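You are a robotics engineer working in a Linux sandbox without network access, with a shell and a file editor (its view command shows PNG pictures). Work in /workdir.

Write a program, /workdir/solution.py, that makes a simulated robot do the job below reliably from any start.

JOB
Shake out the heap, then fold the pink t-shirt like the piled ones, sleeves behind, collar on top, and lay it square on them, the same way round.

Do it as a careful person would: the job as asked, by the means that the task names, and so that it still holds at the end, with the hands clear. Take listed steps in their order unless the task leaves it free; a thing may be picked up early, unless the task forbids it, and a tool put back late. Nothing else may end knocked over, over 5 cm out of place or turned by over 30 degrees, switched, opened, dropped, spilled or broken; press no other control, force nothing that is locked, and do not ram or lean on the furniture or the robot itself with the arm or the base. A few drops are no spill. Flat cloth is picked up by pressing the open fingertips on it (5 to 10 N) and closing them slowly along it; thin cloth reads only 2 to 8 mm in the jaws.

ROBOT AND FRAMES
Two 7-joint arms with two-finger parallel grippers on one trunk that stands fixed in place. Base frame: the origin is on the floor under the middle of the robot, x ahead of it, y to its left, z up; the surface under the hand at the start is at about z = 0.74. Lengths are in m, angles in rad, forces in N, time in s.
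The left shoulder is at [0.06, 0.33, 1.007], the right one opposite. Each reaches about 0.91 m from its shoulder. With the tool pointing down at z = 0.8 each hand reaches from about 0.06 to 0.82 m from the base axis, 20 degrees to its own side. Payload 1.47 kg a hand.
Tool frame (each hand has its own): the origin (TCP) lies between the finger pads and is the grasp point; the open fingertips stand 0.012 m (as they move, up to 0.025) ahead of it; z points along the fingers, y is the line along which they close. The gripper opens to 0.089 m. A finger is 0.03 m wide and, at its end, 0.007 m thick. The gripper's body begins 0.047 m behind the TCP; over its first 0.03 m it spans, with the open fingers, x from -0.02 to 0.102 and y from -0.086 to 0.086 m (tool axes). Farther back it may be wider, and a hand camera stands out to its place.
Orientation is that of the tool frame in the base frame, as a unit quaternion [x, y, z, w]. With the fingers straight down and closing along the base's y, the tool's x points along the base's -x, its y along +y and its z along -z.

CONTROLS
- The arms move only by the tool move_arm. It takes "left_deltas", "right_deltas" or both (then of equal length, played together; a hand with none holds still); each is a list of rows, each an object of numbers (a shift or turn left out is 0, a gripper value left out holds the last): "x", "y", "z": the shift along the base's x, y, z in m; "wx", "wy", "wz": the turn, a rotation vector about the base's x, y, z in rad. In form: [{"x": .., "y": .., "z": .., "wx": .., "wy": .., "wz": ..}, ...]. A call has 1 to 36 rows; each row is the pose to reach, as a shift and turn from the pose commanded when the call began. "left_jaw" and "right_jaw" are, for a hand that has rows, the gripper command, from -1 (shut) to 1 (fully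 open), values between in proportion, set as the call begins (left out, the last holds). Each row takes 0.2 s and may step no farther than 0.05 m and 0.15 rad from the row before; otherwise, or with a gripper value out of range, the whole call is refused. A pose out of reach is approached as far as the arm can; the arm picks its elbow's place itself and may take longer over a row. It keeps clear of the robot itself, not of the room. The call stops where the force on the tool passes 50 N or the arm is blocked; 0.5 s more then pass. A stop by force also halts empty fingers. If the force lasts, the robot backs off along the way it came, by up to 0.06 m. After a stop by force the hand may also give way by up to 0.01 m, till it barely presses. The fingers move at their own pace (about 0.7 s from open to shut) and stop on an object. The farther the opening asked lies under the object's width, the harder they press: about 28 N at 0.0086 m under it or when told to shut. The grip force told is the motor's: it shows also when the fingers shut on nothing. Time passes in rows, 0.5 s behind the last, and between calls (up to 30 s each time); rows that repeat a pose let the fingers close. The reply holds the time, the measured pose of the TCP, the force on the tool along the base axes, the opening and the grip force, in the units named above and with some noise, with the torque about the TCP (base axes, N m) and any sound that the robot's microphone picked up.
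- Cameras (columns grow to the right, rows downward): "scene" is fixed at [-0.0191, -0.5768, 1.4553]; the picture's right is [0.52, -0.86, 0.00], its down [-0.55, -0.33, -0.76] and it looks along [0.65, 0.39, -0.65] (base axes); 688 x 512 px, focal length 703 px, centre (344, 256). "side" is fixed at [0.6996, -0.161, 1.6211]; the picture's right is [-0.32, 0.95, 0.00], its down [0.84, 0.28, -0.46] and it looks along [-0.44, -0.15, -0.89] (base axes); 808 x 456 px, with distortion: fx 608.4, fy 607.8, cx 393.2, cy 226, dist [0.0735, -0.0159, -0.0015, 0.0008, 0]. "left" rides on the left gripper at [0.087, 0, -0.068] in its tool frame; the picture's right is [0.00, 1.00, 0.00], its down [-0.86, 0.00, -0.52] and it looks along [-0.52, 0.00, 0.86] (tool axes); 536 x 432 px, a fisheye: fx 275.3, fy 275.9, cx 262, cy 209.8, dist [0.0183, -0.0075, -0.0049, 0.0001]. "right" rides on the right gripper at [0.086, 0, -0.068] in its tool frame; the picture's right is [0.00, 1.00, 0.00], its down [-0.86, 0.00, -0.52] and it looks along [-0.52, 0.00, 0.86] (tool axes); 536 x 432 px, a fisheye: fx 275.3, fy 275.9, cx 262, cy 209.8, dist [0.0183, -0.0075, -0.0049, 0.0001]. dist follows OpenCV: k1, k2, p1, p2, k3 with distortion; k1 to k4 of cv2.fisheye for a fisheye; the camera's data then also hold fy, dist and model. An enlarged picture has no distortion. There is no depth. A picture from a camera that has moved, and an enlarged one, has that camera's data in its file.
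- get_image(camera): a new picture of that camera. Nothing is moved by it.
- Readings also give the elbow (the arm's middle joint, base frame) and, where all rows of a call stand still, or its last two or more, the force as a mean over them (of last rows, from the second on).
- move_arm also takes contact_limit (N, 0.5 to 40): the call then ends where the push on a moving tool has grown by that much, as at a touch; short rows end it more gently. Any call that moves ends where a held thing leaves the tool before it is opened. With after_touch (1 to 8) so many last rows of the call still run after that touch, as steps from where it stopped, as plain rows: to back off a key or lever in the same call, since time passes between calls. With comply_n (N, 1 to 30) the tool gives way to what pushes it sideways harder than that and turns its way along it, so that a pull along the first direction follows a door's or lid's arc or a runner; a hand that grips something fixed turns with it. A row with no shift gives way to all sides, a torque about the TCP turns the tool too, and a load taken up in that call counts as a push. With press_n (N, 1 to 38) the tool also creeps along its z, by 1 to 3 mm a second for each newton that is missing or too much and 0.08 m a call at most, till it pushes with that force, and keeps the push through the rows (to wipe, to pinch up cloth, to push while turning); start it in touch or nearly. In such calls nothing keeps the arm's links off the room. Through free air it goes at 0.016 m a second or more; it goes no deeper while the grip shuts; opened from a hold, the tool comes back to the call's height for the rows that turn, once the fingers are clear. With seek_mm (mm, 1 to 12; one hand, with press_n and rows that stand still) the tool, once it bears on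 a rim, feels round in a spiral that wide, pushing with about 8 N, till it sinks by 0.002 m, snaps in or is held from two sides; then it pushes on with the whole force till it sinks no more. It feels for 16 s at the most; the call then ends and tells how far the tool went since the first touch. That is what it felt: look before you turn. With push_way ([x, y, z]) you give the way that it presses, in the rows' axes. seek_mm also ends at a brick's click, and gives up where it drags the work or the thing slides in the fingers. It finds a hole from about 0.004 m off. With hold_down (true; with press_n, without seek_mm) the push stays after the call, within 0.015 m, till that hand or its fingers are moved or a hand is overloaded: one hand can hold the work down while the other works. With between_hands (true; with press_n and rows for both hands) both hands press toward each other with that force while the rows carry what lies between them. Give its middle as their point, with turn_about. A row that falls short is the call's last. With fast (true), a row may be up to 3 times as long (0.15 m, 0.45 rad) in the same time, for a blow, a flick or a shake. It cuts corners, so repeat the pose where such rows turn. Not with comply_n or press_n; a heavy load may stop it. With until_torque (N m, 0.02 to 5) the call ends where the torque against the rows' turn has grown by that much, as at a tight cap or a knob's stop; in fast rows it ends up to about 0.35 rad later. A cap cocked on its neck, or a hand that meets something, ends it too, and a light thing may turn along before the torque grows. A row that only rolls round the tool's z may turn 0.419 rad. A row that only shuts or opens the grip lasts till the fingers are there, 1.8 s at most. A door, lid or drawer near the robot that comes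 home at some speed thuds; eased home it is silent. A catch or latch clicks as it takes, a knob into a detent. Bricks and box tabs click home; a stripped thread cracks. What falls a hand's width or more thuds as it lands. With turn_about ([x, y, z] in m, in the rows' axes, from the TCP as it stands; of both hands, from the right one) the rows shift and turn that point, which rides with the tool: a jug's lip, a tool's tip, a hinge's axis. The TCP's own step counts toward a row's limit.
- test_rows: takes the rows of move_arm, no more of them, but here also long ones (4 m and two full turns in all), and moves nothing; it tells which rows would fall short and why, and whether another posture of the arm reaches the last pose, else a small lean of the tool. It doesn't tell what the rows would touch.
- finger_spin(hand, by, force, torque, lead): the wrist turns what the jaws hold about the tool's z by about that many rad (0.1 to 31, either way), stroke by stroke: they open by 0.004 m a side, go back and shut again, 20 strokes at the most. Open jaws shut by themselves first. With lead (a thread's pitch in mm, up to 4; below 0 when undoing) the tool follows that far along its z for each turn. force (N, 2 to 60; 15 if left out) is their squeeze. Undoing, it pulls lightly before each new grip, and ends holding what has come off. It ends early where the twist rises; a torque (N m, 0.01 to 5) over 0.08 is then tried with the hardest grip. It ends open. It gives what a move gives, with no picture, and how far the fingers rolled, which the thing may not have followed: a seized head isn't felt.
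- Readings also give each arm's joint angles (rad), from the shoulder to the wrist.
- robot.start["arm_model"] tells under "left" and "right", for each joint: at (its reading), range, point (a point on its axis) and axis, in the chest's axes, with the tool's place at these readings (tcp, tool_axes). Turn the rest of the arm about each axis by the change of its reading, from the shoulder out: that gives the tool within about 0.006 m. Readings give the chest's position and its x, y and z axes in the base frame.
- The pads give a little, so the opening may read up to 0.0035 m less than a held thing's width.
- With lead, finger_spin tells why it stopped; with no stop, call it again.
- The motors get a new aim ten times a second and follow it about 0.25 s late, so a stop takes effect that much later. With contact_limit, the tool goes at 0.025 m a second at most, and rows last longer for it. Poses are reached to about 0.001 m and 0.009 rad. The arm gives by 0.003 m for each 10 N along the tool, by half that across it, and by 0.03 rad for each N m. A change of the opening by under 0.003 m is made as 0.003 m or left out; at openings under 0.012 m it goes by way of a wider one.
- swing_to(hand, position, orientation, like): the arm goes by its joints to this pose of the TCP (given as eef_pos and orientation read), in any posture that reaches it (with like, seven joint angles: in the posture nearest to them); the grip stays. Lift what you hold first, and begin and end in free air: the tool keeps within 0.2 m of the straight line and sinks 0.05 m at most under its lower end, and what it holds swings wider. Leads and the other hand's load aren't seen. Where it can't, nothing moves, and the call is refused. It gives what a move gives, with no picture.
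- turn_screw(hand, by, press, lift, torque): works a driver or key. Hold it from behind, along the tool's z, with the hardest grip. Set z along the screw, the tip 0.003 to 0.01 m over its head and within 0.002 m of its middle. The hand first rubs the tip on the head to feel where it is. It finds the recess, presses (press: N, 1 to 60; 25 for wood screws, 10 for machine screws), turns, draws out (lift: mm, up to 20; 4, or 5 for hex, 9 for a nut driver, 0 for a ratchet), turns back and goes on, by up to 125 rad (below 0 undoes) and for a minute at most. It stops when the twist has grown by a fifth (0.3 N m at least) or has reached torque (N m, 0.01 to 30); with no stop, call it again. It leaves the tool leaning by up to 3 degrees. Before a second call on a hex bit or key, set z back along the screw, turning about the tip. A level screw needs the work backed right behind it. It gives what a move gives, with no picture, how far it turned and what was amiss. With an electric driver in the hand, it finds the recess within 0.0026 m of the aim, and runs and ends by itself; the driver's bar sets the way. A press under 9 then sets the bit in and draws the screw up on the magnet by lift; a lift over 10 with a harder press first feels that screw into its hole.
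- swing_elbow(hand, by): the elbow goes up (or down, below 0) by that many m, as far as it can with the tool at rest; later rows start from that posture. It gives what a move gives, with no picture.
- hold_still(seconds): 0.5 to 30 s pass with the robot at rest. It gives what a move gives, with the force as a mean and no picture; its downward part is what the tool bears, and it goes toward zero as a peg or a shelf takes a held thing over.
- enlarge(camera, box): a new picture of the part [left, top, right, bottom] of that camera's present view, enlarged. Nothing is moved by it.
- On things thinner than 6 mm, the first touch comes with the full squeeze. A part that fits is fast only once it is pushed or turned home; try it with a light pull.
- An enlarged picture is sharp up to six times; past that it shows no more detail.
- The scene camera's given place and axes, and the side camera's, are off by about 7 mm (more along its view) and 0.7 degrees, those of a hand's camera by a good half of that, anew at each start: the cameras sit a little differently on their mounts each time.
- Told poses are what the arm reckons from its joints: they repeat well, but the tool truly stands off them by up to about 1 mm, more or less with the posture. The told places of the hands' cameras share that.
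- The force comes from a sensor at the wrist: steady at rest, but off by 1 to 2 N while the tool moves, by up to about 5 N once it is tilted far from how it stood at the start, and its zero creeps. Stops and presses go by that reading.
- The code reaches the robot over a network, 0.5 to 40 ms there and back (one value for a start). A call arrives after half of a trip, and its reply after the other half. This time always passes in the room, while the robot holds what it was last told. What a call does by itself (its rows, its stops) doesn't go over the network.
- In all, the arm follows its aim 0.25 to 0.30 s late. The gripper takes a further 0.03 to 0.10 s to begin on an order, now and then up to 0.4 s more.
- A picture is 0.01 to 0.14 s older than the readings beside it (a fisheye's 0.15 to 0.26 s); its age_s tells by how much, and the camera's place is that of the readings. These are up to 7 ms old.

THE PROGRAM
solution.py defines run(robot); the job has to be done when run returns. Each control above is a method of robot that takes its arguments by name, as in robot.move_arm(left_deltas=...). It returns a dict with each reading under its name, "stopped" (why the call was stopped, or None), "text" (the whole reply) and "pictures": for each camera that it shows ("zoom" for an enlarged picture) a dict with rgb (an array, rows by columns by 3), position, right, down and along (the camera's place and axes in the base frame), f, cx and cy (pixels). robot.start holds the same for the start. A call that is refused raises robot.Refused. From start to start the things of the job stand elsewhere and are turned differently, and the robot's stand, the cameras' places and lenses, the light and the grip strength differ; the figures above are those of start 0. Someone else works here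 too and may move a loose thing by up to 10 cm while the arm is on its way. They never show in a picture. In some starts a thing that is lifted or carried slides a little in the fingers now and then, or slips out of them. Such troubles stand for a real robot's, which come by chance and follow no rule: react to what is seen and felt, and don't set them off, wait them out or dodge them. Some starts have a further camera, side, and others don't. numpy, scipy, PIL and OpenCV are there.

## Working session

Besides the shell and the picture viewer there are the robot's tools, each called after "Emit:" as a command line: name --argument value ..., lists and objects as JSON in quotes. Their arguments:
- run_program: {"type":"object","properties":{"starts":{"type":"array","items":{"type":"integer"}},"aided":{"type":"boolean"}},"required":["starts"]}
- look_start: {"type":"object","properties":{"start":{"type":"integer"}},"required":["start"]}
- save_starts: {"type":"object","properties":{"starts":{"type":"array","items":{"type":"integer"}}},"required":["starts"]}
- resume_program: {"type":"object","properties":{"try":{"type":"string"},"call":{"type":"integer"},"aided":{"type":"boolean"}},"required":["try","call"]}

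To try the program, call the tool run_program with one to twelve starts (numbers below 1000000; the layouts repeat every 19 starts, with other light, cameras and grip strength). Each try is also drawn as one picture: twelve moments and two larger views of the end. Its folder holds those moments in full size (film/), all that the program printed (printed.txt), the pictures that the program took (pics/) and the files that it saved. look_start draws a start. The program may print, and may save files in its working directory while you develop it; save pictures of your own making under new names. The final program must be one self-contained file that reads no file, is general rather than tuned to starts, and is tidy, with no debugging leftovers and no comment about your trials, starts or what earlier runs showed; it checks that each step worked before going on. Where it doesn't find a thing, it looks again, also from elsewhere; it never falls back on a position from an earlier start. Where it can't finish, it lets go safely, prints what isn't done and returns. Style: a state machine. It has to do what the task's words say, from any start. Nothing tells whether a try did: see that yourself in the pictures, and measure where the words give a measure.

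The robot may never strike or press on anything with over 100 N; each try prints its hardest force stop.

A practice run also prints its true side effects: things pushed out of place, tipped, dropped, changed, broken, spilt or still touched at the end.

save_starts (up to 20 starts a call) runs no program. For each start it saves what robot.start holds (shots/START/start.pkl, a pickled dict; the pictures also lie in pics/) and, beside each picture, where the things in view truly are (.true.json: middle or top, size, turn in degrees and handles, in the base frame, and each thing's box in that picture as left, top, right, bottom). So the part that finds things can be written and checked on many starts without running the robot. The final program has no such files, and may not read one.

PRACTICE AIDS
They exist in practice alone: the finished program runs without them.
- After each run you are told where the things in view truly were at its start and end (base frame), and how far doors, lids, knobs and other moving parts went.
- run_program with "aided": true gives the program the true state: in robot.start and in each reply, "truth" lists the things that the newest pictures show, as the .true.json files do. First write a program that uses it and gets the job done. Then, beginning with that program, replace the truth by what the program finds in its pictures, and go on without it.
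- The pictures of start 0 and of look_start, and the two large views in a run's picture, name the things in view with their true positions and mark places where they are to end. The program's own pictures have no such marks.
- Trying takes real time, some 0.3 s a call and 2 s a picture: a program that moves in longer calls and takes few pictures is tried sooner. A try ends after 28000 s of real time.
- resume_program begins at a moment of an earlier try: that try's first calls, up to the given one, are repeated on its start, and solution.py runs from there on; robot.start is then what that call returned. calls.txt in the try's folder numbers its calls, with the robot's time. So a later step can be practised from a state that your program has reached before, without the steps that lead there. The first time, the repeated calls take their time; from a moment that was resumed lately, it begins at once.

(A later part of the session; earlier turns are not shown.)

```bash
cd /workdir && ls && cat arms.py
```

```text
__pycache__
acts.py
arms.py
dev.py
exp.py
feas.py
feas2.py
feas3.py
iksim.py
job.py
kin.py
last.py
lib0.py
old
oz.py
pics
queue.json
runs
see.py
sh.py
shots
solution.py
start0
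t1.py
t2.py
t3.py
t4.py
tops.py
tracks.py
v
vis.py
import itertools
import math

import cv2
import numpy as np
from scipy import ndimage
from scipy.spatial.transform import Rotation

HANDS = ("left", "right")
OTHER = {"left": "right", "right": "left"}
SHOULDER = {"left": np.array([0.06, 0.33, 1.007]), "right": np.array([0.06, -0.33, 1.007])}
TABLE_Z = 0.74
TIP = 0.025                 # the shut fingertips stand this far ahead of the TCP
FULL_GAP = 0.0888
FINGER_WIDTH = 0.03
UPPER_ARM, FOREARM = 0.2977, 0.351
REACH = 0.628               # shoulder to wrist, a little short of the stretched arm
CLEAR = 0.012               # least room between the two arms

# Balls that enclose a hand, in tool axes from the fingertips: x, y, z, radius.
HAND_BALLS = np.array([
    [0, 0, -0.03, 0.026], [0, 0.035, -0.075, 0.028], [0, -0.035, -0.075, 0.028],
    [0, 0.025, -0.125, 0.045], [0, -0.025, -0.125, 0.045], [0.087, 0, -0.093, 0.027],
    [0.06, 0, -0.125, 0.02], [-0.04, 0, -0.125, 0.025], [0, 0, -0.17, 0.052],
    [0, 0, -0.22, 0.056], [0, 0, -0.275, 0.056]])
RADII = np.r_[HAND_BALLS[:, 3], 0.07, 0.07, 0.075, 0.075, 0.08, 0.08, 0.08, 0.08]
LEANS = np.array([(x, y) for x in np.arange(-10, 11) for y in np.arange(-10, 11)
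                  if math.hypot(x, y) <= 10.5]) * 0.15


class Trouble(Exception):
    """A step did not work; the state machine lets go and looks again."""


# ---------------------------------------------------------------- geometry
# A pose is [x, y, z, lean x, lean y, spin]: the place of the fingertips, the way and angle
# by which the fingers point off the vertical, and the heading of the camera's side.
# A station is a dict of poses by hand; a track is one hand's list of wished poses.

def wrap(angle):
    return (angle + np.pi) % (2 * np.pi) - np.pi


def unit(angle):
    return np.array([math.cos(angle), math.sin(angle)])


def heading(v):
    return math.atan2(v[1], v[0])


def norm(v):
    return float(np.linalg.norm(v))


def normed(v):
    return np.asarray(v) / max(norm(v), 1e-9)


def across(v):
    return np.array([-v[1], v[0]])


def bearing(hand, point):
    return heading(np.asarray(point)[:2] - SHOULDER[hand][:2])


def distance_from(hand, point):
    return norm(np.asarray(point)[:2] - SHOULDER[hand][:2])


def tilt_of(lean):
    lean = np.asarray(lean)
    return Rotation.from_rotvec(np.stack([lean[..., 1], -lean[..., 0], 0 * lean[..., 0]], -1))


def rotation_of(pose):
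    spin = pose[..., 5]
    upright = Rotation.from_quat(np.stack([np.cos(spin / 2), np.sin(spin / 2), 0 * spin, 0 * spin], -1))
    return tilt_of(pose[..., 3:5]) * upright


def tcp_of(pose):
    return pose[..., :3] - rotation_of(pose).apply([0, 0, TIP])


def pose_at(point, height, spin=0.0, lean=(0, 0)):
    return np.r_[point[:2], TABLE_Z + height, lean, spin]


def shifted(pose, by):
    return pose + np.r_[by, 0, 0, 0]


def raised(station, by):
    return {hand: shifted(pose, (0, 0, by)) for hand, pose in station.items()}


class Box:
    """A level rectangle. Places on it are (s, t): from its middle along its way and to the left."""

    def __init__(self, middle, way, length, width):
        self.middle, self.way, self.length, self.width = np.asarray(middle), way, length, width

    def at(self, s, t=0.0):
        return self.middle + s * self.way + t * across(self.way)

    def local(self, points):
        return (points - self.middle) @ self.way, (points - self.middle) @ across(self.way)

    def distance(self, points):
        s, t = self.local(points)
        return np.hypot(np.maximum(np.abs(s) - self.length / 2, 0), np.maximum(np.abs(t) - self.width / 2, 0))

    def corners(self):
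        signs = np.array([[1, 1], [1, -1], [-1, -1], [-1, 1]]) / 2
        return self.middle + signs @ np.array([self.length * self.way, self.width * across(self.way)])

    def gap_to(self, other):
        return min(a.distance(np.vstack([b.corners(), b.middle])).min() for a, b in ((self, other), (other, self)))

    def slid(self, side, length, turn):
        """The box after an arc that sets out by the angle side off its way."""
        start = heading(self.way)
        chord = length * np.sinc(turn / (2 * np.pi)) * unit(start + side + turn / 2)
        return Box(self.middle + chord, unit(start + turn), self.length, self.width)


# ---------------------------------------------------------------- planning

def arm_balls(hand, poses):
    """Balls round hand and arm, elbow up, and the stretch from shoulder to wrist, for each pose."""
    axes = rotation_of(poses).as_matrix()
    centres = poses[:, None, :3] + np.einsum("nij,mj->nmi", axes, HAND_BALLS[:, :3])
    tool = axes[:, :, 2]
    top = poses[:, :3] - (0.247 + TIP) * tool - SHOULDER[hand]
    offset = np.cross(tool, np.cross([0, 0, 1.0], top))
    wrist = top - 0.076 * offset / np.linalg.norm(offset, axis=1, keepdims=True)
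    stretch = np.linalg.norm(wrist, axis=1, keepdims=True)
    line = wrist / stretch
    span = np.minimum(stretch, UPPER_ARM + FOREARM)
    foot = (UPPER_ARM ** 2 - FOREARM ** 2 + span ** 2) / (2 * span)
    upward = np.array([0, 0, 1.0]) - line * line[:, 2:]
    upward /= np.linalg.norm(upward, axis=1, keepdims=True)
    elbow = foot * line + np.sqrt(np.maximum(UPPER_ARM ** 2 - foot ** 2, 0)) * upward
    links = [wrist + (elbow - wrist) * k for k in np.linspace(0, 1, 6)] + [elbow * 0.7, elbow * 0.35]
    centres = np.concatenate([centres, np.stack(links, 1) + SHOULDER[hand]], 1)
    return centres, stretch[:, 0]


def room_between(left, right):
    """Least distance between the arms' balls; the leading axes broadcast."""
    square = ((left ** 2).sum(-1)[..., :, None] + (right ** 2).sum(-1)[..., None, :]
              - 2 * left @ np.swapaxes(right, -1, -2))
    return (np.sqrt(np.maximum(square, 0)) - RADII[:, None] - RADII).min((-1, -2))


def wound(hand, track):
    """The track with its spins wound to the middle of the last joint's range, and what that costs."""
    off = track[:, 5] - np.array([bearing(hand, pose) for pose in track])
    turns = round((off.max() + off.min()) / (4 * np.pi)) * 2 * np.pi
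    worst = np.abs(off - turns).max()
    if worst > 2.85:
        raise Trouble("the wrist does not turn that far")
    return track - [0, 0, 0, 0, 0, turns], 0.25 * max(worst - 1.5, 0) ** 2


class Room:
    """What is known of table and pile, and poses that keep clear of them. A wall may stand at the right."""

    def __init__(self):
        self.near, self.right, self.left = 0.2, -np.inf, np.inf
        self.pile, self.pile_height = None, 0.0

    def parks(self):
        return {"left": pose_at((0.36, 0.40), 0.31), "right": pose_at((0.36, max(-0.46, self.right + 0.2)), 0.31)}

    def on_table(self, points, margin):
        x, y = np.atleast_2d(points).T
        return bool(np.all((x > self.near + margin) & (y > self.right + margin) & (y < self.left - margin)))

    def off_wall(self, centres):
        return (centres[..., 1] - RADII).min(-1) - self.right

    def fit(self, hand, poses, mind_pile=True):
        """Which of the poses the arm reaches with nothing but its fingers touching; its balls; its stretch."""
        centres, stretch = arm_balls(hand, poses)
        body, heights = centres[:, 1:], centres[:, 1:, 2] - TABLE_Z
        good = ((stretch < REACH) & (stretch > 0.17) & (self.off_wall(centres) > 0.005)
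                & ((heights - RADII[1:]).min(1) > np.minimum(poses[:, 2] - TABLE_Z, 0.05) + 0.012))
        if self.pile and mind_pile:
            gaps = np.hypot(self.pile.distance(body[..., :2]), np.maximum(heights - self.pile_height, 0))
            good &= (gaps > RADII[1:] - 0.01).all(1)
        return good, centres, stretch

    def lean_options(self, hand, wish, pinching, before, count=45):
        """The fitting leans nearest to the wish. A pinch leans only so that both fingers touch alike."""
        if pinching:
            leans = np.arange(-0.8, 0.81, 0.05)[:, None] * unit(wish[5])
        else:
            leans = wish[3:5] + np.vstack([LEANS, LEANS / 3])
        poses = np.tile(wish, (len(leans), 1))
        poses[:, 3:5] = leans
        good, centres, stretch = self.fit(hand, poses)
        good &= np.hypot(*leans.T) < 1.6
        cost = ((leans - wish[3:5]) ** 2).sum(1) + 200 * np.maximum(stretch - REACH + 0.015, 0) ** 2
        if before:
            cost += 0.3 * ((leans - before[hand][3:5]) ** 2).sum(1)
        order = np.flatnonzero(good)[np.argsort(cost[good])]
        if len(order) == 0:
            raise Trouble("a place is out of reach")
        if len(order) > count:
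            order = np.r_[order[:10], order[10:(count - 10) * 8:8]]
        return poses[order], centres[order], cost[order]

    def settle(self, wishes, pinching=False, before=None):
        """A station at the wished places that is in reach and keeps the arms apart, and its cost."""
        options = {hand: self.lean_options(hand, wish, pinching, before) for hand, wish in wishes.items()}
        if len(options) == 1:
            (hand, (poses, _, cost)), = options.items()
            return {hand: poses[0]}, cost[0]
        (left, left_balls, left_cost), (right, right_balls, right_cost) = (options[hand] for hand in HANDS)
        if room_between(left_balls[0], right_balls[0]) > CLEAR + 0.025:
            return {"left": left[0], "right": right[0]}, left_cost[0] + right_cost[0]
        room = room_between(left_balls[:, None], right_balls[None])
        cost = left_cost[:, None] + right_cost + 600 * np.maximum(CLEAR + 0.025 - room, 0) ** 2
        cost[room < CLEAR + 0.01] = np.inf
        i, j = np.unravel_index(np.argmin(cost), cost.shape)
        if np.isinf(cost[i, j]):
            raise Trouble("the arms would meet")
        return {"left": left[i], "right": right[j]}, cost[i, j]

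    def settle_way(self, wishes, before=None):
        way, total = [], 0.0
        for wish in wishes:
            before, cost = self.settle(wish, before=before)
            way.append(before)
            total += cost
        return way, total / len(way)

    def plans(self, tracks):
        """Ways to pinch at the head of each track and follow it: (cost, [above, pinch, ...]), the best first."""
        plans = []
        for hands in itertools.permutations(HANDS, len(tracks)):
            if any(distance_from(hand, pose) > 0.9 for hand, track in zip(hands, tracks) for pose in track):
                continue
            for flips in itertools.product((0, np.pi), repeat=len(tracks)):
                try:
                    held = {hand: wound(hand, np.array(track) + [0, 0, 0, 0, 0, flip])
                            for hand, track, flip in zip(hands, tracks, flips)}
                    wishes = [{hand: held[hand][0][k] for hand in hands} for k in range(len(tracks[0]))]
                    pinch, pinch_cost = self.settle(wishes[0], pinching=True)
                    above, _ = self.settle(raised(pinch, 0.09))
                    way, way_cost = self.settle_way(wishes[1:], pinch)
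                except Trouble:
                    continue
                plans.append((pinch_cost + way_cost + sum(cost for _, cost in held.values()), [above, pinch] + way))
        return sorted(plans, key=lambda plan: plan[0])


# ---------------------------------------------------------------- moving

def rows_through(stations, step, turn):
    """Evenly paced poses along the stations (an array: station, hand, pose), the first left out."""
    tcps = tcp_of(stations.reshape(-1, 6)).reshape(*stations.shape[:2], 3)
    shifts = np.linalg.norm(np.diff(tcps, axis=0), axis=2)
    turns = np.linalg.norm(np.diff(stations[..., 3:], axis=0), axis=2) * (1 + 0.3 * np.hypot(*stations[..., 3:5].T).max())
    clock = np.r_[0, np.cumsum(np.maximum(shifts / step, turns / turn).max(1) + 1e-6)]
    times = np.linspace(0, clock[-1], math.ceil(clock[-1]) + 1)[1:]
    flat = stations.reshape(len(stations), -1)
    return np.stack([np.interp(times, clock, column) for column in flat.T], 1).reshape(len(times), -1, 6)


class Arms:
    """Moves both arms through stations."""

    def __init__(self, robot, room):
        self.robot, self.room = robot, room
        self.readings = dict(robot.start)

    def call(self, name, **arguments):
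        try:
            reply = getattr(self.robot, name)(**arguments)
        except self.robot.Refused as refusal:
            raise Trouble(f"{name} was refused: {refusal}")
        self.readings.update(reply)
        return reply

    def gap(self, hand):
        return self.readings[hand + "_finger_gap"]

    def holds(self, hand):
        return 0.001 < self.gap(hand) < 0.02

    def pose(self, hand):
        rotation = Rotation.from_quat(self.readings[hand + "_orientation"])
        tool = rotation.apply([0, 0, 1.0])
        tip = self.readings[hand + "_eef_pos"] + TIP * tool
        lean = normed(tool[:2]) * math.atan2(math.hypot(tool[0], tool[1]), -tool[2])
        spin = heading((tilt_of(lean).inv() * rotation).apply([1.0, 0, 0]))
        last_joint = self.readings[hand + "_joint angles"][6] * (1 if hand == "left" else -1)
        rough = bearing(hand, tip - 0.25 * tool) + last_joint
        return np.r_[tip, lean, rough + wrap(spin - rough)]

    def poses(self, hands=HANDS):
        return {hand: self.pose(hand) for hand in hands}

    def table_of(self, stations):
        """The present poses and the stations as an array; a hand that a station leaves out stays."""
        now, table = self.poses(), []
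        for station in [{}, *stations]:
            now = {**now, **station}
            table.append([now[hand] for hand in HANDS])
        return np.array(table)

    def is_clear(self, rows):
        """Whether the rows keep the arms apart and off the wall, or at least no closer than they are."""
        rows = np.concatenate([self.table_of([]), rows])
        left, right = (arm_balls(hand, rows[:, i])[0] for i, hand in enumerate(HANDS))
        spare = np.minimum(room_between(left, right) - CLEAR, self.room.off_wall(right))
        return spare.min() > min(0, spare[0] - 0.003)

    def deltas(self, rows, hands):
        arguments = {}
        for hand in hands:
            now, poses = self.pose(hand), rows[:, HANDS.index(hand)]
            turns = (rotation_of(poses) * rotation_of(now).inv()).as_rotvec()
            arguments[hand + "_deltas"] = [dict(zip(("x", "y", "z", "wx", "wy", "wz"), map(float, row)))
                                           for row in np.c_[tcp_of(poses) - tcp_of(now), turns]]
        return arguments

    def can_follow(self, stations):
        table = self.table_of(stations)
        return (self.is_clear(rows_through(table, 0.05, 0.15))
                and "fall short" not in self.call("test_rows", **self.deltas(table[1:], HANDS))["text"])

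    def play(self, rows, hands, gaps=None, **options):
        """Plays the rows. Returns whether a wanted touch ended them; other stops are Trouble."""
        if not self.is_clear(rows):
            raise Trouble("the way is not clear")
        jaws = {hand + "_jaw": min(2 * gap / FULL_GAP - 1, 1.0) for hand, gap in (gaps or {}).items()}
        for part in np.array_split(rows, math.ceil(len(rows) / 36)):
            stopped = self.call("move_arm", **self.deltas(part, hands), **jaws, **options)["stopped"]
            if stopped and "contact_limit" in options:
                return True
            if stopped:
                raise Trouble(stopped)
            for hand in hands:
                miss = norm(self.pose(hand)[:3] - part[-1, HANDS.index(hand), :3])
                if miss > 0.02 and "press_n" not in options:
                    raise Trouble(f"the {hand} arm fell short by {miss:.3f} m")
        return False

    def move(self, *stations, step=0.047, turn=0.14, rest=0, **options):
        rows = rows_through(self.table_of(stations), step, turn)
        rows = np.concatenate([rows] + [rows[-1:]] * rest)
        return self.play(rows, [hand for hand in HANDS if any(hand in station for station in stations)], **options)

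    def stay(self, hands, count=1, **options):
        self.move(self.poses(hands), rest=count - 1, **options)

    def travel(self, goal, gap=FULL_GAP, rest=0):
        """Takes empty hands to the goal, and one that it leaves out to its parking place."""
        parks = self.room.parks()
        gaps, goal = dict.fromkeys(goal, gap), {**parks, **goal}
        ways = [[goal]] + [[{hand: goal[hand]}, goal] for hand in HANDS]
        ways += [[{hand: parks[hand]}, {OTHER[hand]: goal[OTHER[hand]]}, goal] for hand in HANDS] + [[parks, goal]]
        for way in ways:
            if self.is_clear(rows_through(self.table_of(way), 0.05, 0.15)):
                return self.move(*way, step=0.09, turn=0.3, rest=rest, gaps=gaps, fast=True)
        raise Trouble("the arms block each other's way")

    def take(self, plans, gap=0.035, slack=0.01, force=7):
        """Pinches the cloth by the first plan that the arms can follow. Returns the rest of that plan."""
        for _, (above, pinch, *way) in plans[:4]:
            self.travel(above, gap)
            if self.can_follow([pinch, *way]):
                break
        else:
            raise Trouble("the arms cannot follow any plan")
        pile, top = self.room.pile, TABLE_Z + self.room.pile_height
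        for pose in pinch.values():
            if pile.distance(pose[:2]) < 0.04:
                slack = max(slack, top + 0.012 - pose[2])
        self.move(raised(pinch, slack), step=0.03)
        self.stay(pinch, 2 + round(slack / 0.0032), press_n=force)
        self.stay(pinch, gaps=dict.fromkeys(pinch, 0), press_n=force)
        self.check_hold(pinch)
        return way

    def check_hold(self, hands):
        if not all(self.holds(hand) for hand in hands):
            raise Trouble("a hand holds no cloth")

    def carry(self, *stations, **options):
        self.move(*stations, **options)
        self.check_hold(stations[-1])

    def shake(self, high, count):
        """Flicks the hanging cloth down and up."""
        low = raised(high, -0.08)
        self.play(self.table_of([low, low, high, high] * count)[1:], list(high), fast=True)
        self.check_hold(high)

    def release(self, *exits, gap=0.028):
        self.stay(exits[0], gaps=dict.fromkeys(exits[0], gap))
        self.move(*exits)
```

```bash
cd /workdir && cat tracks.py && cat dev.py && cat exp.py
```

```text
from see import *

# ---------------------------------------------------------------- tracks

SHIRT_LENGTH, BODY_WIDTH, SHIRT_SPAN = 0.44, 0.32, 0.46
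HANG = 0.42                 # how far the shirt hangs below its pinched hem or shoulders
FOLD_BULGE = 0.0125         # a side fold comes to lie this far outside the pinched line
END_BULGE = 0.014           # and the cross fold this far
BARE_LEANS = (0.0, -0.1, -0.2, -0.3)      # how the fingers may lean, tips first, to slide the bare pile
LOADED_LEANS = (0.3, 0.2)                 # and to slide it without touching the shirt on top
ARCS = [(side, length, turn) for side in np.arange(4) * np.pi / 2 for length in np.arange(0.01, 0.62, 0.015)
        for turn in np.arange(-0.7, 0.71, 0.07) if abs(turn) <= length / 0.35]


def pair_tracks(points, path, spin):
    """Two tracks about a path of (middle, height, turn) or (middle, height, turn, lean)."""
    half = (points[0] - points[1]) / 2
    return [[pose_at(middle + side * norm(half) * unit(heading(half) + turn), height, spin + turn, *lean)
             for middle, height, turn, *lean in path] for side in (1, -1)]


def line_track(point, inward, spin, height, end, way, length):
    """One point is lifted till all hangs from it, and drawn down along the way to the end."""
    start = end - length * way
    over = (point + 0.1 * inward + start) / 2
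    path = [(point, height + 0.003), (point + 0.04 * inward, 0.18), (point + 0.1 * inward, 0.36), (over, 0.56),
            (start, 0.51), (end - 0.55 * length * way, 0.25), (end - 0.15 * length * way, 0.05), (end, 0.015),
            (end, 0.1)]
    return [pose_at(at, rise, spin) for at, rise in path]


def sleeve_tracks(points, spin, end):
    """Two ends are lifted, turned across the robot's front and drawn away from it till their middle is at end."""
    middle, ahead = points.mean(0), unit(0)
    turn = wrap(2 * (np.pi / 2 - heading(points[0] - points[1]))) / 2
    path = [(middle, 0.003, 0), (middle, 0.12, 0), (end - 0.2 * ahead, 0.44, turn), (end - 0.38 * ahead, 0.37, turn),
            (end - 0.2 * ahead, 0.17, turn), (end - 0.06 * ahead, 0.04, turn), (end, 0.012, turn), (end, 0.1, turn)]
    return pair_tracks(points, path, spin)


def lay_tracks(points, outward, end, way, flip):
    """Two points of an edge are lifted, turned and drawn along the way till their middle is at end.

    The edge leads, so the same face stays up if outward is turned onto the way, and the other if against it.
    """
    middle = points.mean(0)
    turn = wrap(heading(way) + np.pi * flip - heading(outward))
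    first, start = middle - 0.15 * outward, end - (HANG + 0.04) * way
    path = [(middle, 0.003, 0), (middle - 0.04 * outward, 0.12, 0), (first, 0.33, 0), (first, HANG + 0.09, 0)]
    path += [(first + (start - first) * k, HANG + 0.05 - 0.04 * k, turn * k) for k in (0.33, 0.67, 1)]
    path += [(end - 0.27 * way, 0.22, turn), (end - 0.08 * way, 0.04, turn), (end, 0.012, turn), (end, 0.1, turn)]
    return pair_tracks(points, path, heading(points[0] - points[1]) + np.pi / 2)


def tuck_tracks(points, inward):
    """Two points of a fold line rise till the flap hangs free, and come down so that it trails under."""
    middle, top, lean = points.mean(0), 0.165, 0.4 * inward
    path = [(0, 0.003, 0), (0.06 * top, 0.4 * top, 0), (0.3 * top, 0.78 * top, 0), (0.72 * top, top, 0),
            (0.62 * top, 0.8 * top, 0), (0.22 * top, 0.42 * top, 0.5), (-0.005, 0.03, 1), (-0.016, 0.012, 1),
            (-0.03, 0.03, 1), (-0.035, 0.1, 1)]
    return pair_tracks(points, [(middle + by * inward, height, 0, k * lean) for by, height, k in path],
                       heading(inward) + np.pi / 2)


def stack_tracks(points, way, pile, height, tilt=0.3):
    """The strip is lifted by its cross fold and drawn over the pile from the collar's end, the hem underneath."""
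    middle, turn = points.mean(0), wrap(heading(pile.way) - heading(way))
    end, hang, lean = pile.at(END_BULGE - pile.length / 2), pile.length - END_BULGE, tilt * pile.way
    start, top = end + (hang + 0.015) * pile.way, height + hang + 0.03
    path = [(middle, 0.003, 0), (middle, 0.1, 0), (middle, top, 0), ((middle + start) / 2, top, turn / 2),
            (start, top, turn), (start, top - 0.05, turn),
            (end + 0.5 * hang * pile.way, height + 0.45 * hang, turn, lean / 2),
            (end + 0.025 * pile.way, height + 0.035, turn, lean), (end, height + 0.018, turn, lean),
            (end - 0.015 * pile.way, height + 0.036, turn, lean), (end - 0.02 * pile.way, height + 0.1, turn, lean)]
    return pair_tracks(points, path, heading(across(way)))


def push_track(pile, side, length, turn, lean):
    """The open fingers, leaning tips first, set down behind the pile, slide it along an arc and draw back."""
    behind = (pile.length if abs(math.cos(side)) > 0.5 else pile.width) / 2 + FINGER_WIDTH / 2
    track = []
    for k, extra in [(0, 0.022), *((k, 0) for k in np.linspace(0, 1, 9)), (1, 0.015)]:
        box = pile.slid(side, k * length, k * turn)
        way = heading(pile.way) + side + k * turn
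        track.append(pose_at(box.middle - (behind + extra) * unit(way), 0.0, way, lean * unit(way)))
    return np.array(track)


def push_way(room, pile, arc, leans):
    """The right hand's track for that arc, or None if hand or pile would not keep to the table and in reach."""
    side, length, turn = arc
    if not all(room.on_table(pile.slid(side, k * length, k * turn).corners(), -0.005) for k in (0.5, 1)):
        return None
    for lean in leans:
        options = []
        for flip in (np.pi, 0):
            try:
                track, cost = wound("right", push_track(pile, *arc, lean) + [0, 0, 0, 0, 0, flip])
            except Trouble:
                continue
            if room.on_table(track[:, :2], 0.02) and room.fit("right", track, False)[0].all():
                options.append((cost + 0.3 * (flip == 0), track))
        if options:
            return min(options, key=lambda option: option[0])[1]
    return None


def strain(points):
    """How far the farther hand has to stretch to hold the two points."""
    return min(max(map(distance_from, hands, points)) for hands in (HANDS, HANDS[::-1]))


def loading_strain(pile):
    """The same for laying a packet on the pile, from above its collar's end down to its other end."""
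    side = math.copysign(pile.width / 2 - 0.01, pile.way[0])
    return max(distance_from(hand, pile.at(s, t)) + more for hand, t in zip(HANDS, (side, -side))
               for s, more in ((pile.length / 2 + 0.025, 0), (-pile.length / 2, 0.04)))
import os,time,sys,json,pickle,traceback,builtins
import job
from job import *
np.set_printoptions(suppress=True,precision=3,linewidth=200)
_log=None
def log(*a):
    global _log
    if _log is None: _log=open('log.txt','a')
    builtins.print(*a,file=_log,flush=True)
job.print=lambda *a: log('!!',*a)
def startno(): return int(os.getcwd().split('start')[-1].split('_')[0])
def truth(s,name='pink'):
    T=s.readings.get('truth',[]); T=T if isinstance(T,list) else T.get('things',[])
    for t in T:
        if name in t['name']: return t
_call=Arms.call; Arms.n=0
def call(s,name,**k):
    t=time.time(); o=_call(s,name,**k); Arms.n+=1
    if name=='move_arm':
        log(f"  [{Arms.n} t={o.get('time')}] "+' | '.join(f"{h[0]}{s.pose(h)[:3]} {np.round(s.pose(h)[3:],1)} F{np.round(s.readings[h+'_force'])} g{s.gap(h)}" for h in HANDS if h+'_deltas' in k),'E',np.round(s.readings['right_elbow'][1:],2),(o.get('stopped') or '')[:90])
        for l in o['text'].split('\n'):
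            if not l.startswith(('left_','right_','chest','time','taken','stopped','truth')) and 'joints allow' not in l: log('     >',l[:300])
    elif name=='test_rows' and 'fall short' in o['text']: log(f'  [{Arms.n} test]',o['text'][:300].replace('\n',' '))
    return o
Arms.call=call
_find=Job.find; Job.k=0; Job.last='start'
def B(b): return b and f'({b.middle[0]:.3f},{b.middle[1]:.3f},{math.degrees(heading(b.way)):.0f},{b.length:.3f}x{b.width:.3f})'
def find(s,colour,guess,height,distance):
    p=_find(s,colour,guess,height,distance); t=truth(s.arms,colour)
    v=TopView(s.arms.readings['pictures']['zoom'],p.middle,0.3 if distance>0.4 else 0.2,height,0.0012 if distance>0.4 else 0.0008); img=v.rgb.copy()
    if t and 'own_corners' in t:
        for q in t['own_corners']+[t['neck']]: cv2.circle(img,tuple(((np.array(q[:2])-v.origin)/v.cell).astype(int)),3,(0,0,255),-1)
    if s.room.pile and distance<0.4: cv2.polylines(img,[((s.room.pile.corners()-v.origin)/v.cell).astype('i4')],True,(255,255,0))
    Job.k+=1; cv2.imwrite(f'top_{Job.k:02d}_{colour}_{Job.last}.jpg',img.transpose(1,0,2)[::-1,::-1,::-1])
    c=dict(s.arms.readings['pictures']['zoom']); pickle.dump((c,p.middle,height,t),open(f'top_{Job.k:02d}.pkl','wb'))
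    if colour=='pink':
        f=p.front()
        log(f'LOOK {Job.k} [{Arms.n}] at {p.middle} area {p.area:.3f} hems',[(round(float(a),2),B(h)) for a,h in p.hems()],'front',B(f),f and round(float(p.creased(Box(f.at(-0.11),f.way,0.3,0.15))),2),t and {k:t[k] for k in('lies_open','top_z')})
        if f: log('   sides',p.sides(f,FOLD_STATIONS[::2]).ravel())
        if distance<0.4: log('   misfit',s.misfit(p),B(p.folded_box()))
    else: log(f'LOOK {Job.k} pile',B(p.folded_box()),t and (t['centre'],t['yaw']+90))
    return p
Job.find=find
def traced(name):
    inner=getattr(Job,name)
    def step(s):
        if name!='assess': Job.last=name
        if name!='assess': log(f'== {name} [{Arms.n}] t={s.arms.readings["time"]}')
        if name in Job.stop_at: return State.DONE
        try: r=inner(s)
        except Trouble as e:
            Job.troubles-=1
            if Job.troubles<0: log('!! STOP',name,e); return State.DONE
            raise
        if name=='survey': log('room',np.array([s.room.near,s.room.right,s.room.left,s.room.pile_height]))
        return r
    setattr(Job,name,step)
Job.stop_at=(); Job.troubles=0
for st in State:
    if st is not State.DONE: traced(st.name.lower())
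def guarded(f):
    try: f()
    except Exception: log(traceback.format_exc()); builtins.print('crash')
from dev import *
import re
def pop():
    q=json.load(open('/workdir/queue.json')); json.dump(q[1:],open('/workdir/queue.json','w')); return q[0]
def restore(robot,run,call):
    d=f'/workdir/runs/{run}'; j=Job(robot); j.shaken=True; j.visits[State.DRAW_OUT]=1
    for l in open(d+'/log.txt'):
        m=re.search(r'\[(\d+)[\] ]',l)
        if m and not l.startswith('room') and int(m.group(1))>call: break
        if l.startswith('room'):
            r=j.room; r.near,r.right,r.left,r.pile_height=map(float,l[6:-2].split())
        m=re.match(r'LOOK (\d+) pile \((.*?),(.*?),(.*?),(.*?)x(.*?)\)',l)
        if m:
            x,y,a,L,W=map(float,m.groups()[1:]); j.room.pile=Box((x,y),unit(math.radians(a)),L+0.01,W+0.008); j.home=j.home or j.room.pile
        m=re.match(r'LOOK (\d+) \[',l)
        if m: k=int(m.group(1))
    c,mid,h,t=pickle.load(open(f'{d}/top_{k:02d}.pkl','rb')); v=TopView(c,mid,0.42,h); j.cloth=v.patch(v.pink); j.expected=j.cloth.middle
    j.fetched=norm(j.home.middle-j.room.pile.middle)>0.02
    return j
def snap(j,*cams):
    for c in cams: j.arms.call('get_image',camera=c)
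def report(j):
    j.realpile,j.realheight=j.room.pile,j.room.pile_height
    j.room.pile,j.room.pile_height=j.target
    p=j.find("pink",j.room.pile.middle,j.room.pile_height+0.018,0.34); t=truth(j.arms); pile=j.room.pile
    j.packet=p; r,l=p.sides(pile,[-0.09,-0.045,0,0.045,0.075])
    print('misfit',j.misfit(p),'L',l,'R',r,'w',l-r)
    if t: print('own',np.array(pile.local(np.array(t['own_corners']+[t['neck']])[:,:2])).T.ravel(),'corn',np.array(pile.local(np.array(t['corners'])[:,:2])).T.ravel(),t['top_z'])
def stack(self,inset=0.012,gap=0.04,force=9,pull=0,toe=0,look=(),shift=0.004,table=False,**k):
    cloth, pile = self.cloth, self.room.pile
    frame = cloth.front()
    right, left = cloth.sides(frame, FOLD_STATIONS)
    slope, offset = np.polyfit(FOLD_STATIONS, (right + left) / 2, 1)
    frame = Box(frame.at(0, offset), unit(heading(frame.way) + slope), 0, 0)
    fold = frame.local(cloth.outline)[0].max() - pile.length + END_BULGE
    (right,), (left,) = cloth.sides(frame, [fold])
    half = (left - right) / 2 - inset
    points = np.array([frame.at(fold, half), frame.at(fold, -half)])
    height=self.room.pile_height
    if table: pile,height=Box(frame.at(fold+0.1),frame.way,pile.length,pile.width),0
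    self.target=pile,height
    tracks=np.array(stack_tracks(points, frame.way, Box(pile.at(shift),pile.way,pile.length,pile.width), height))
    out=(tracks[0,:,:2]-tracks[1,:,:2]); out/=np.linalg.norm(out,axis=1,keepdims=True)
    for tr,sg in zip(tracks,(1,-1)):
        tr[1:,:2]+=sg*out[1:]*pull/2
        tr[1:,3:5]-=sg*out[1:]*toe
        if not table: continue
    if k.get('one'):
        tracks=tracks.mean(0,keepdims=True); tracks[:,:,5]+=k.get('spin',0)
    plans=self.room.plans(list(tracks))
    if k.get('rel'):
        pinch=plans[0][1][1]
        for tr in tracks:
            pose=min(pinch.values(),key=lambda p:norm(p[:2]-tr[0,:2])); tr[1:,3:5]+=pose[3:5]
        plans=self.room.plans(list(tracks))
    way = self.arms.take(plans, gap, force=force)
    self.arms.carry(*way[:2], step=0.035)
    snap(self,*look)
    self.arms.carry(*way[2:4], step=0.03, turn=0.1, rest=3)
    snap(self,*look)
    self.arms.carry(*way[4:-2], step=0.025)
    self.arms.release(*way[-2:], gap=0.025)
def strip_frame(cloth):
    frame = cloth.front()
    right, left = cloth.sides(frame, FOLD_STATIONS)
    slope, offset = np.polyfit(FOLD_STATIONS, (right + left) / 2, 1)
    return Box(frame.at(0, offset), unit(heading(frame.way) + slope), 0, 0)
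def zfold(self,t=0.068,gap=0.035,force=9,look=(),inn=0.02,**k):
    cloth,pile=self.cloth,self.room.pile; frame=strip_frame(cloth); way=frame.way
    s=min(cloth.ends(frame,x)[1] for x in (t,-t))-inn; hem=cloth.ends(frame,0)[0]; top=frame.local(cloth.outline)[0].max()
    points=np.array([frame.at(s,t),frame.at(s,-t)]); m=points.mean(0); L=s-hem
    T=Box(frame.at(top-0.16),way,pile.length,pile.width); self.target=T,0
    end=T.at(T.length/2-(top-s)); a=T.length-(top-s); fold=T.at(-T.length/2); b=L-a-0.012; land=fold+b*way
    path=[(m,0.003,0),(m-0.03*way,0.1,0),(m-0.12*way,0.33,0),(land,L+0.03,0),(land,L-0.005,0),(land-0.06*way,L-0.04,0),(fold-0.012*way,a+0.02,0),(fold+0.5*a*way,0.6*a+0.02,0),(end-0.02*way,0.05,0),(end,0.025,0),(end+0.01*way,0.1,0)]
    w=self.arms.take(self.room.plans(pair_tracks(points,path,heading(across(way)))),gap,force=force)
    self.arms.carry(*w[:3],step=0.035,rest=3); snap(self,*look)
    self.arms.carry(*w[3:6],step=0.025); snap(self,*look)
    self.arms.carry(*w[6:-1],step=0.025)
    self.arms.release(w[-1],gap=0.025)
def transfer(self,t=0.07,gap=0.04,force=10,inn=0.024,look=(),**k):
    T=self.room.pile; P=self.realpile; h=self.realheight; self.room.pile,self.room.pile_height=P,h
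    packet=self.packet; way=T.way; r,l=packet.sides(T,[0,0.06]); frame=Box(T.at(0,(r+l).mean()/2),way,0,0)
    s=min(packet.ends(frame,x)[1] for x in (t,-t))-inn; a=s-packet.ends(frame,0)[0]
    points=np.array([frame.at(s,t),frame.at(s,-t)]); m=points.mean(0); turn=wrap(heading(P.way)-heading(way))
    fold=P.at(-P.length/2); end=fold+a*P.way; start=fold-0.01*P.way; top=h+a+0.04
    path=[(m,0.003,0),(m-0.03*way,0.1,0),(m-0.1*way,top,0),((m-0.1*way+start)/2,top,turn/2),(start,top,turn),(start,top-0.04,turn),(start+0.55*a*P.way,h+0.55*a,turn),(end-0.02*P.way,h+0.045,turn),(end,h+0.02,turn),(end+0.01*P.way,h+0.1,turn)]
    w=self.arms.take(self.room.plans(pair_tracks(points,path,heading(across(way)))),gap,force=force,slack=0.025)
    self.arms.carry(*w[:2],step=0.035); snap(self,*look)
    self.arms.carry(*w[2:4],step=0.03,turn=0.1,rest=3)
    self.arms.carry(*w[4:-1],step=0.025)
    self.arms.release(w[-1],gap=0.028); self.target=P,h
```

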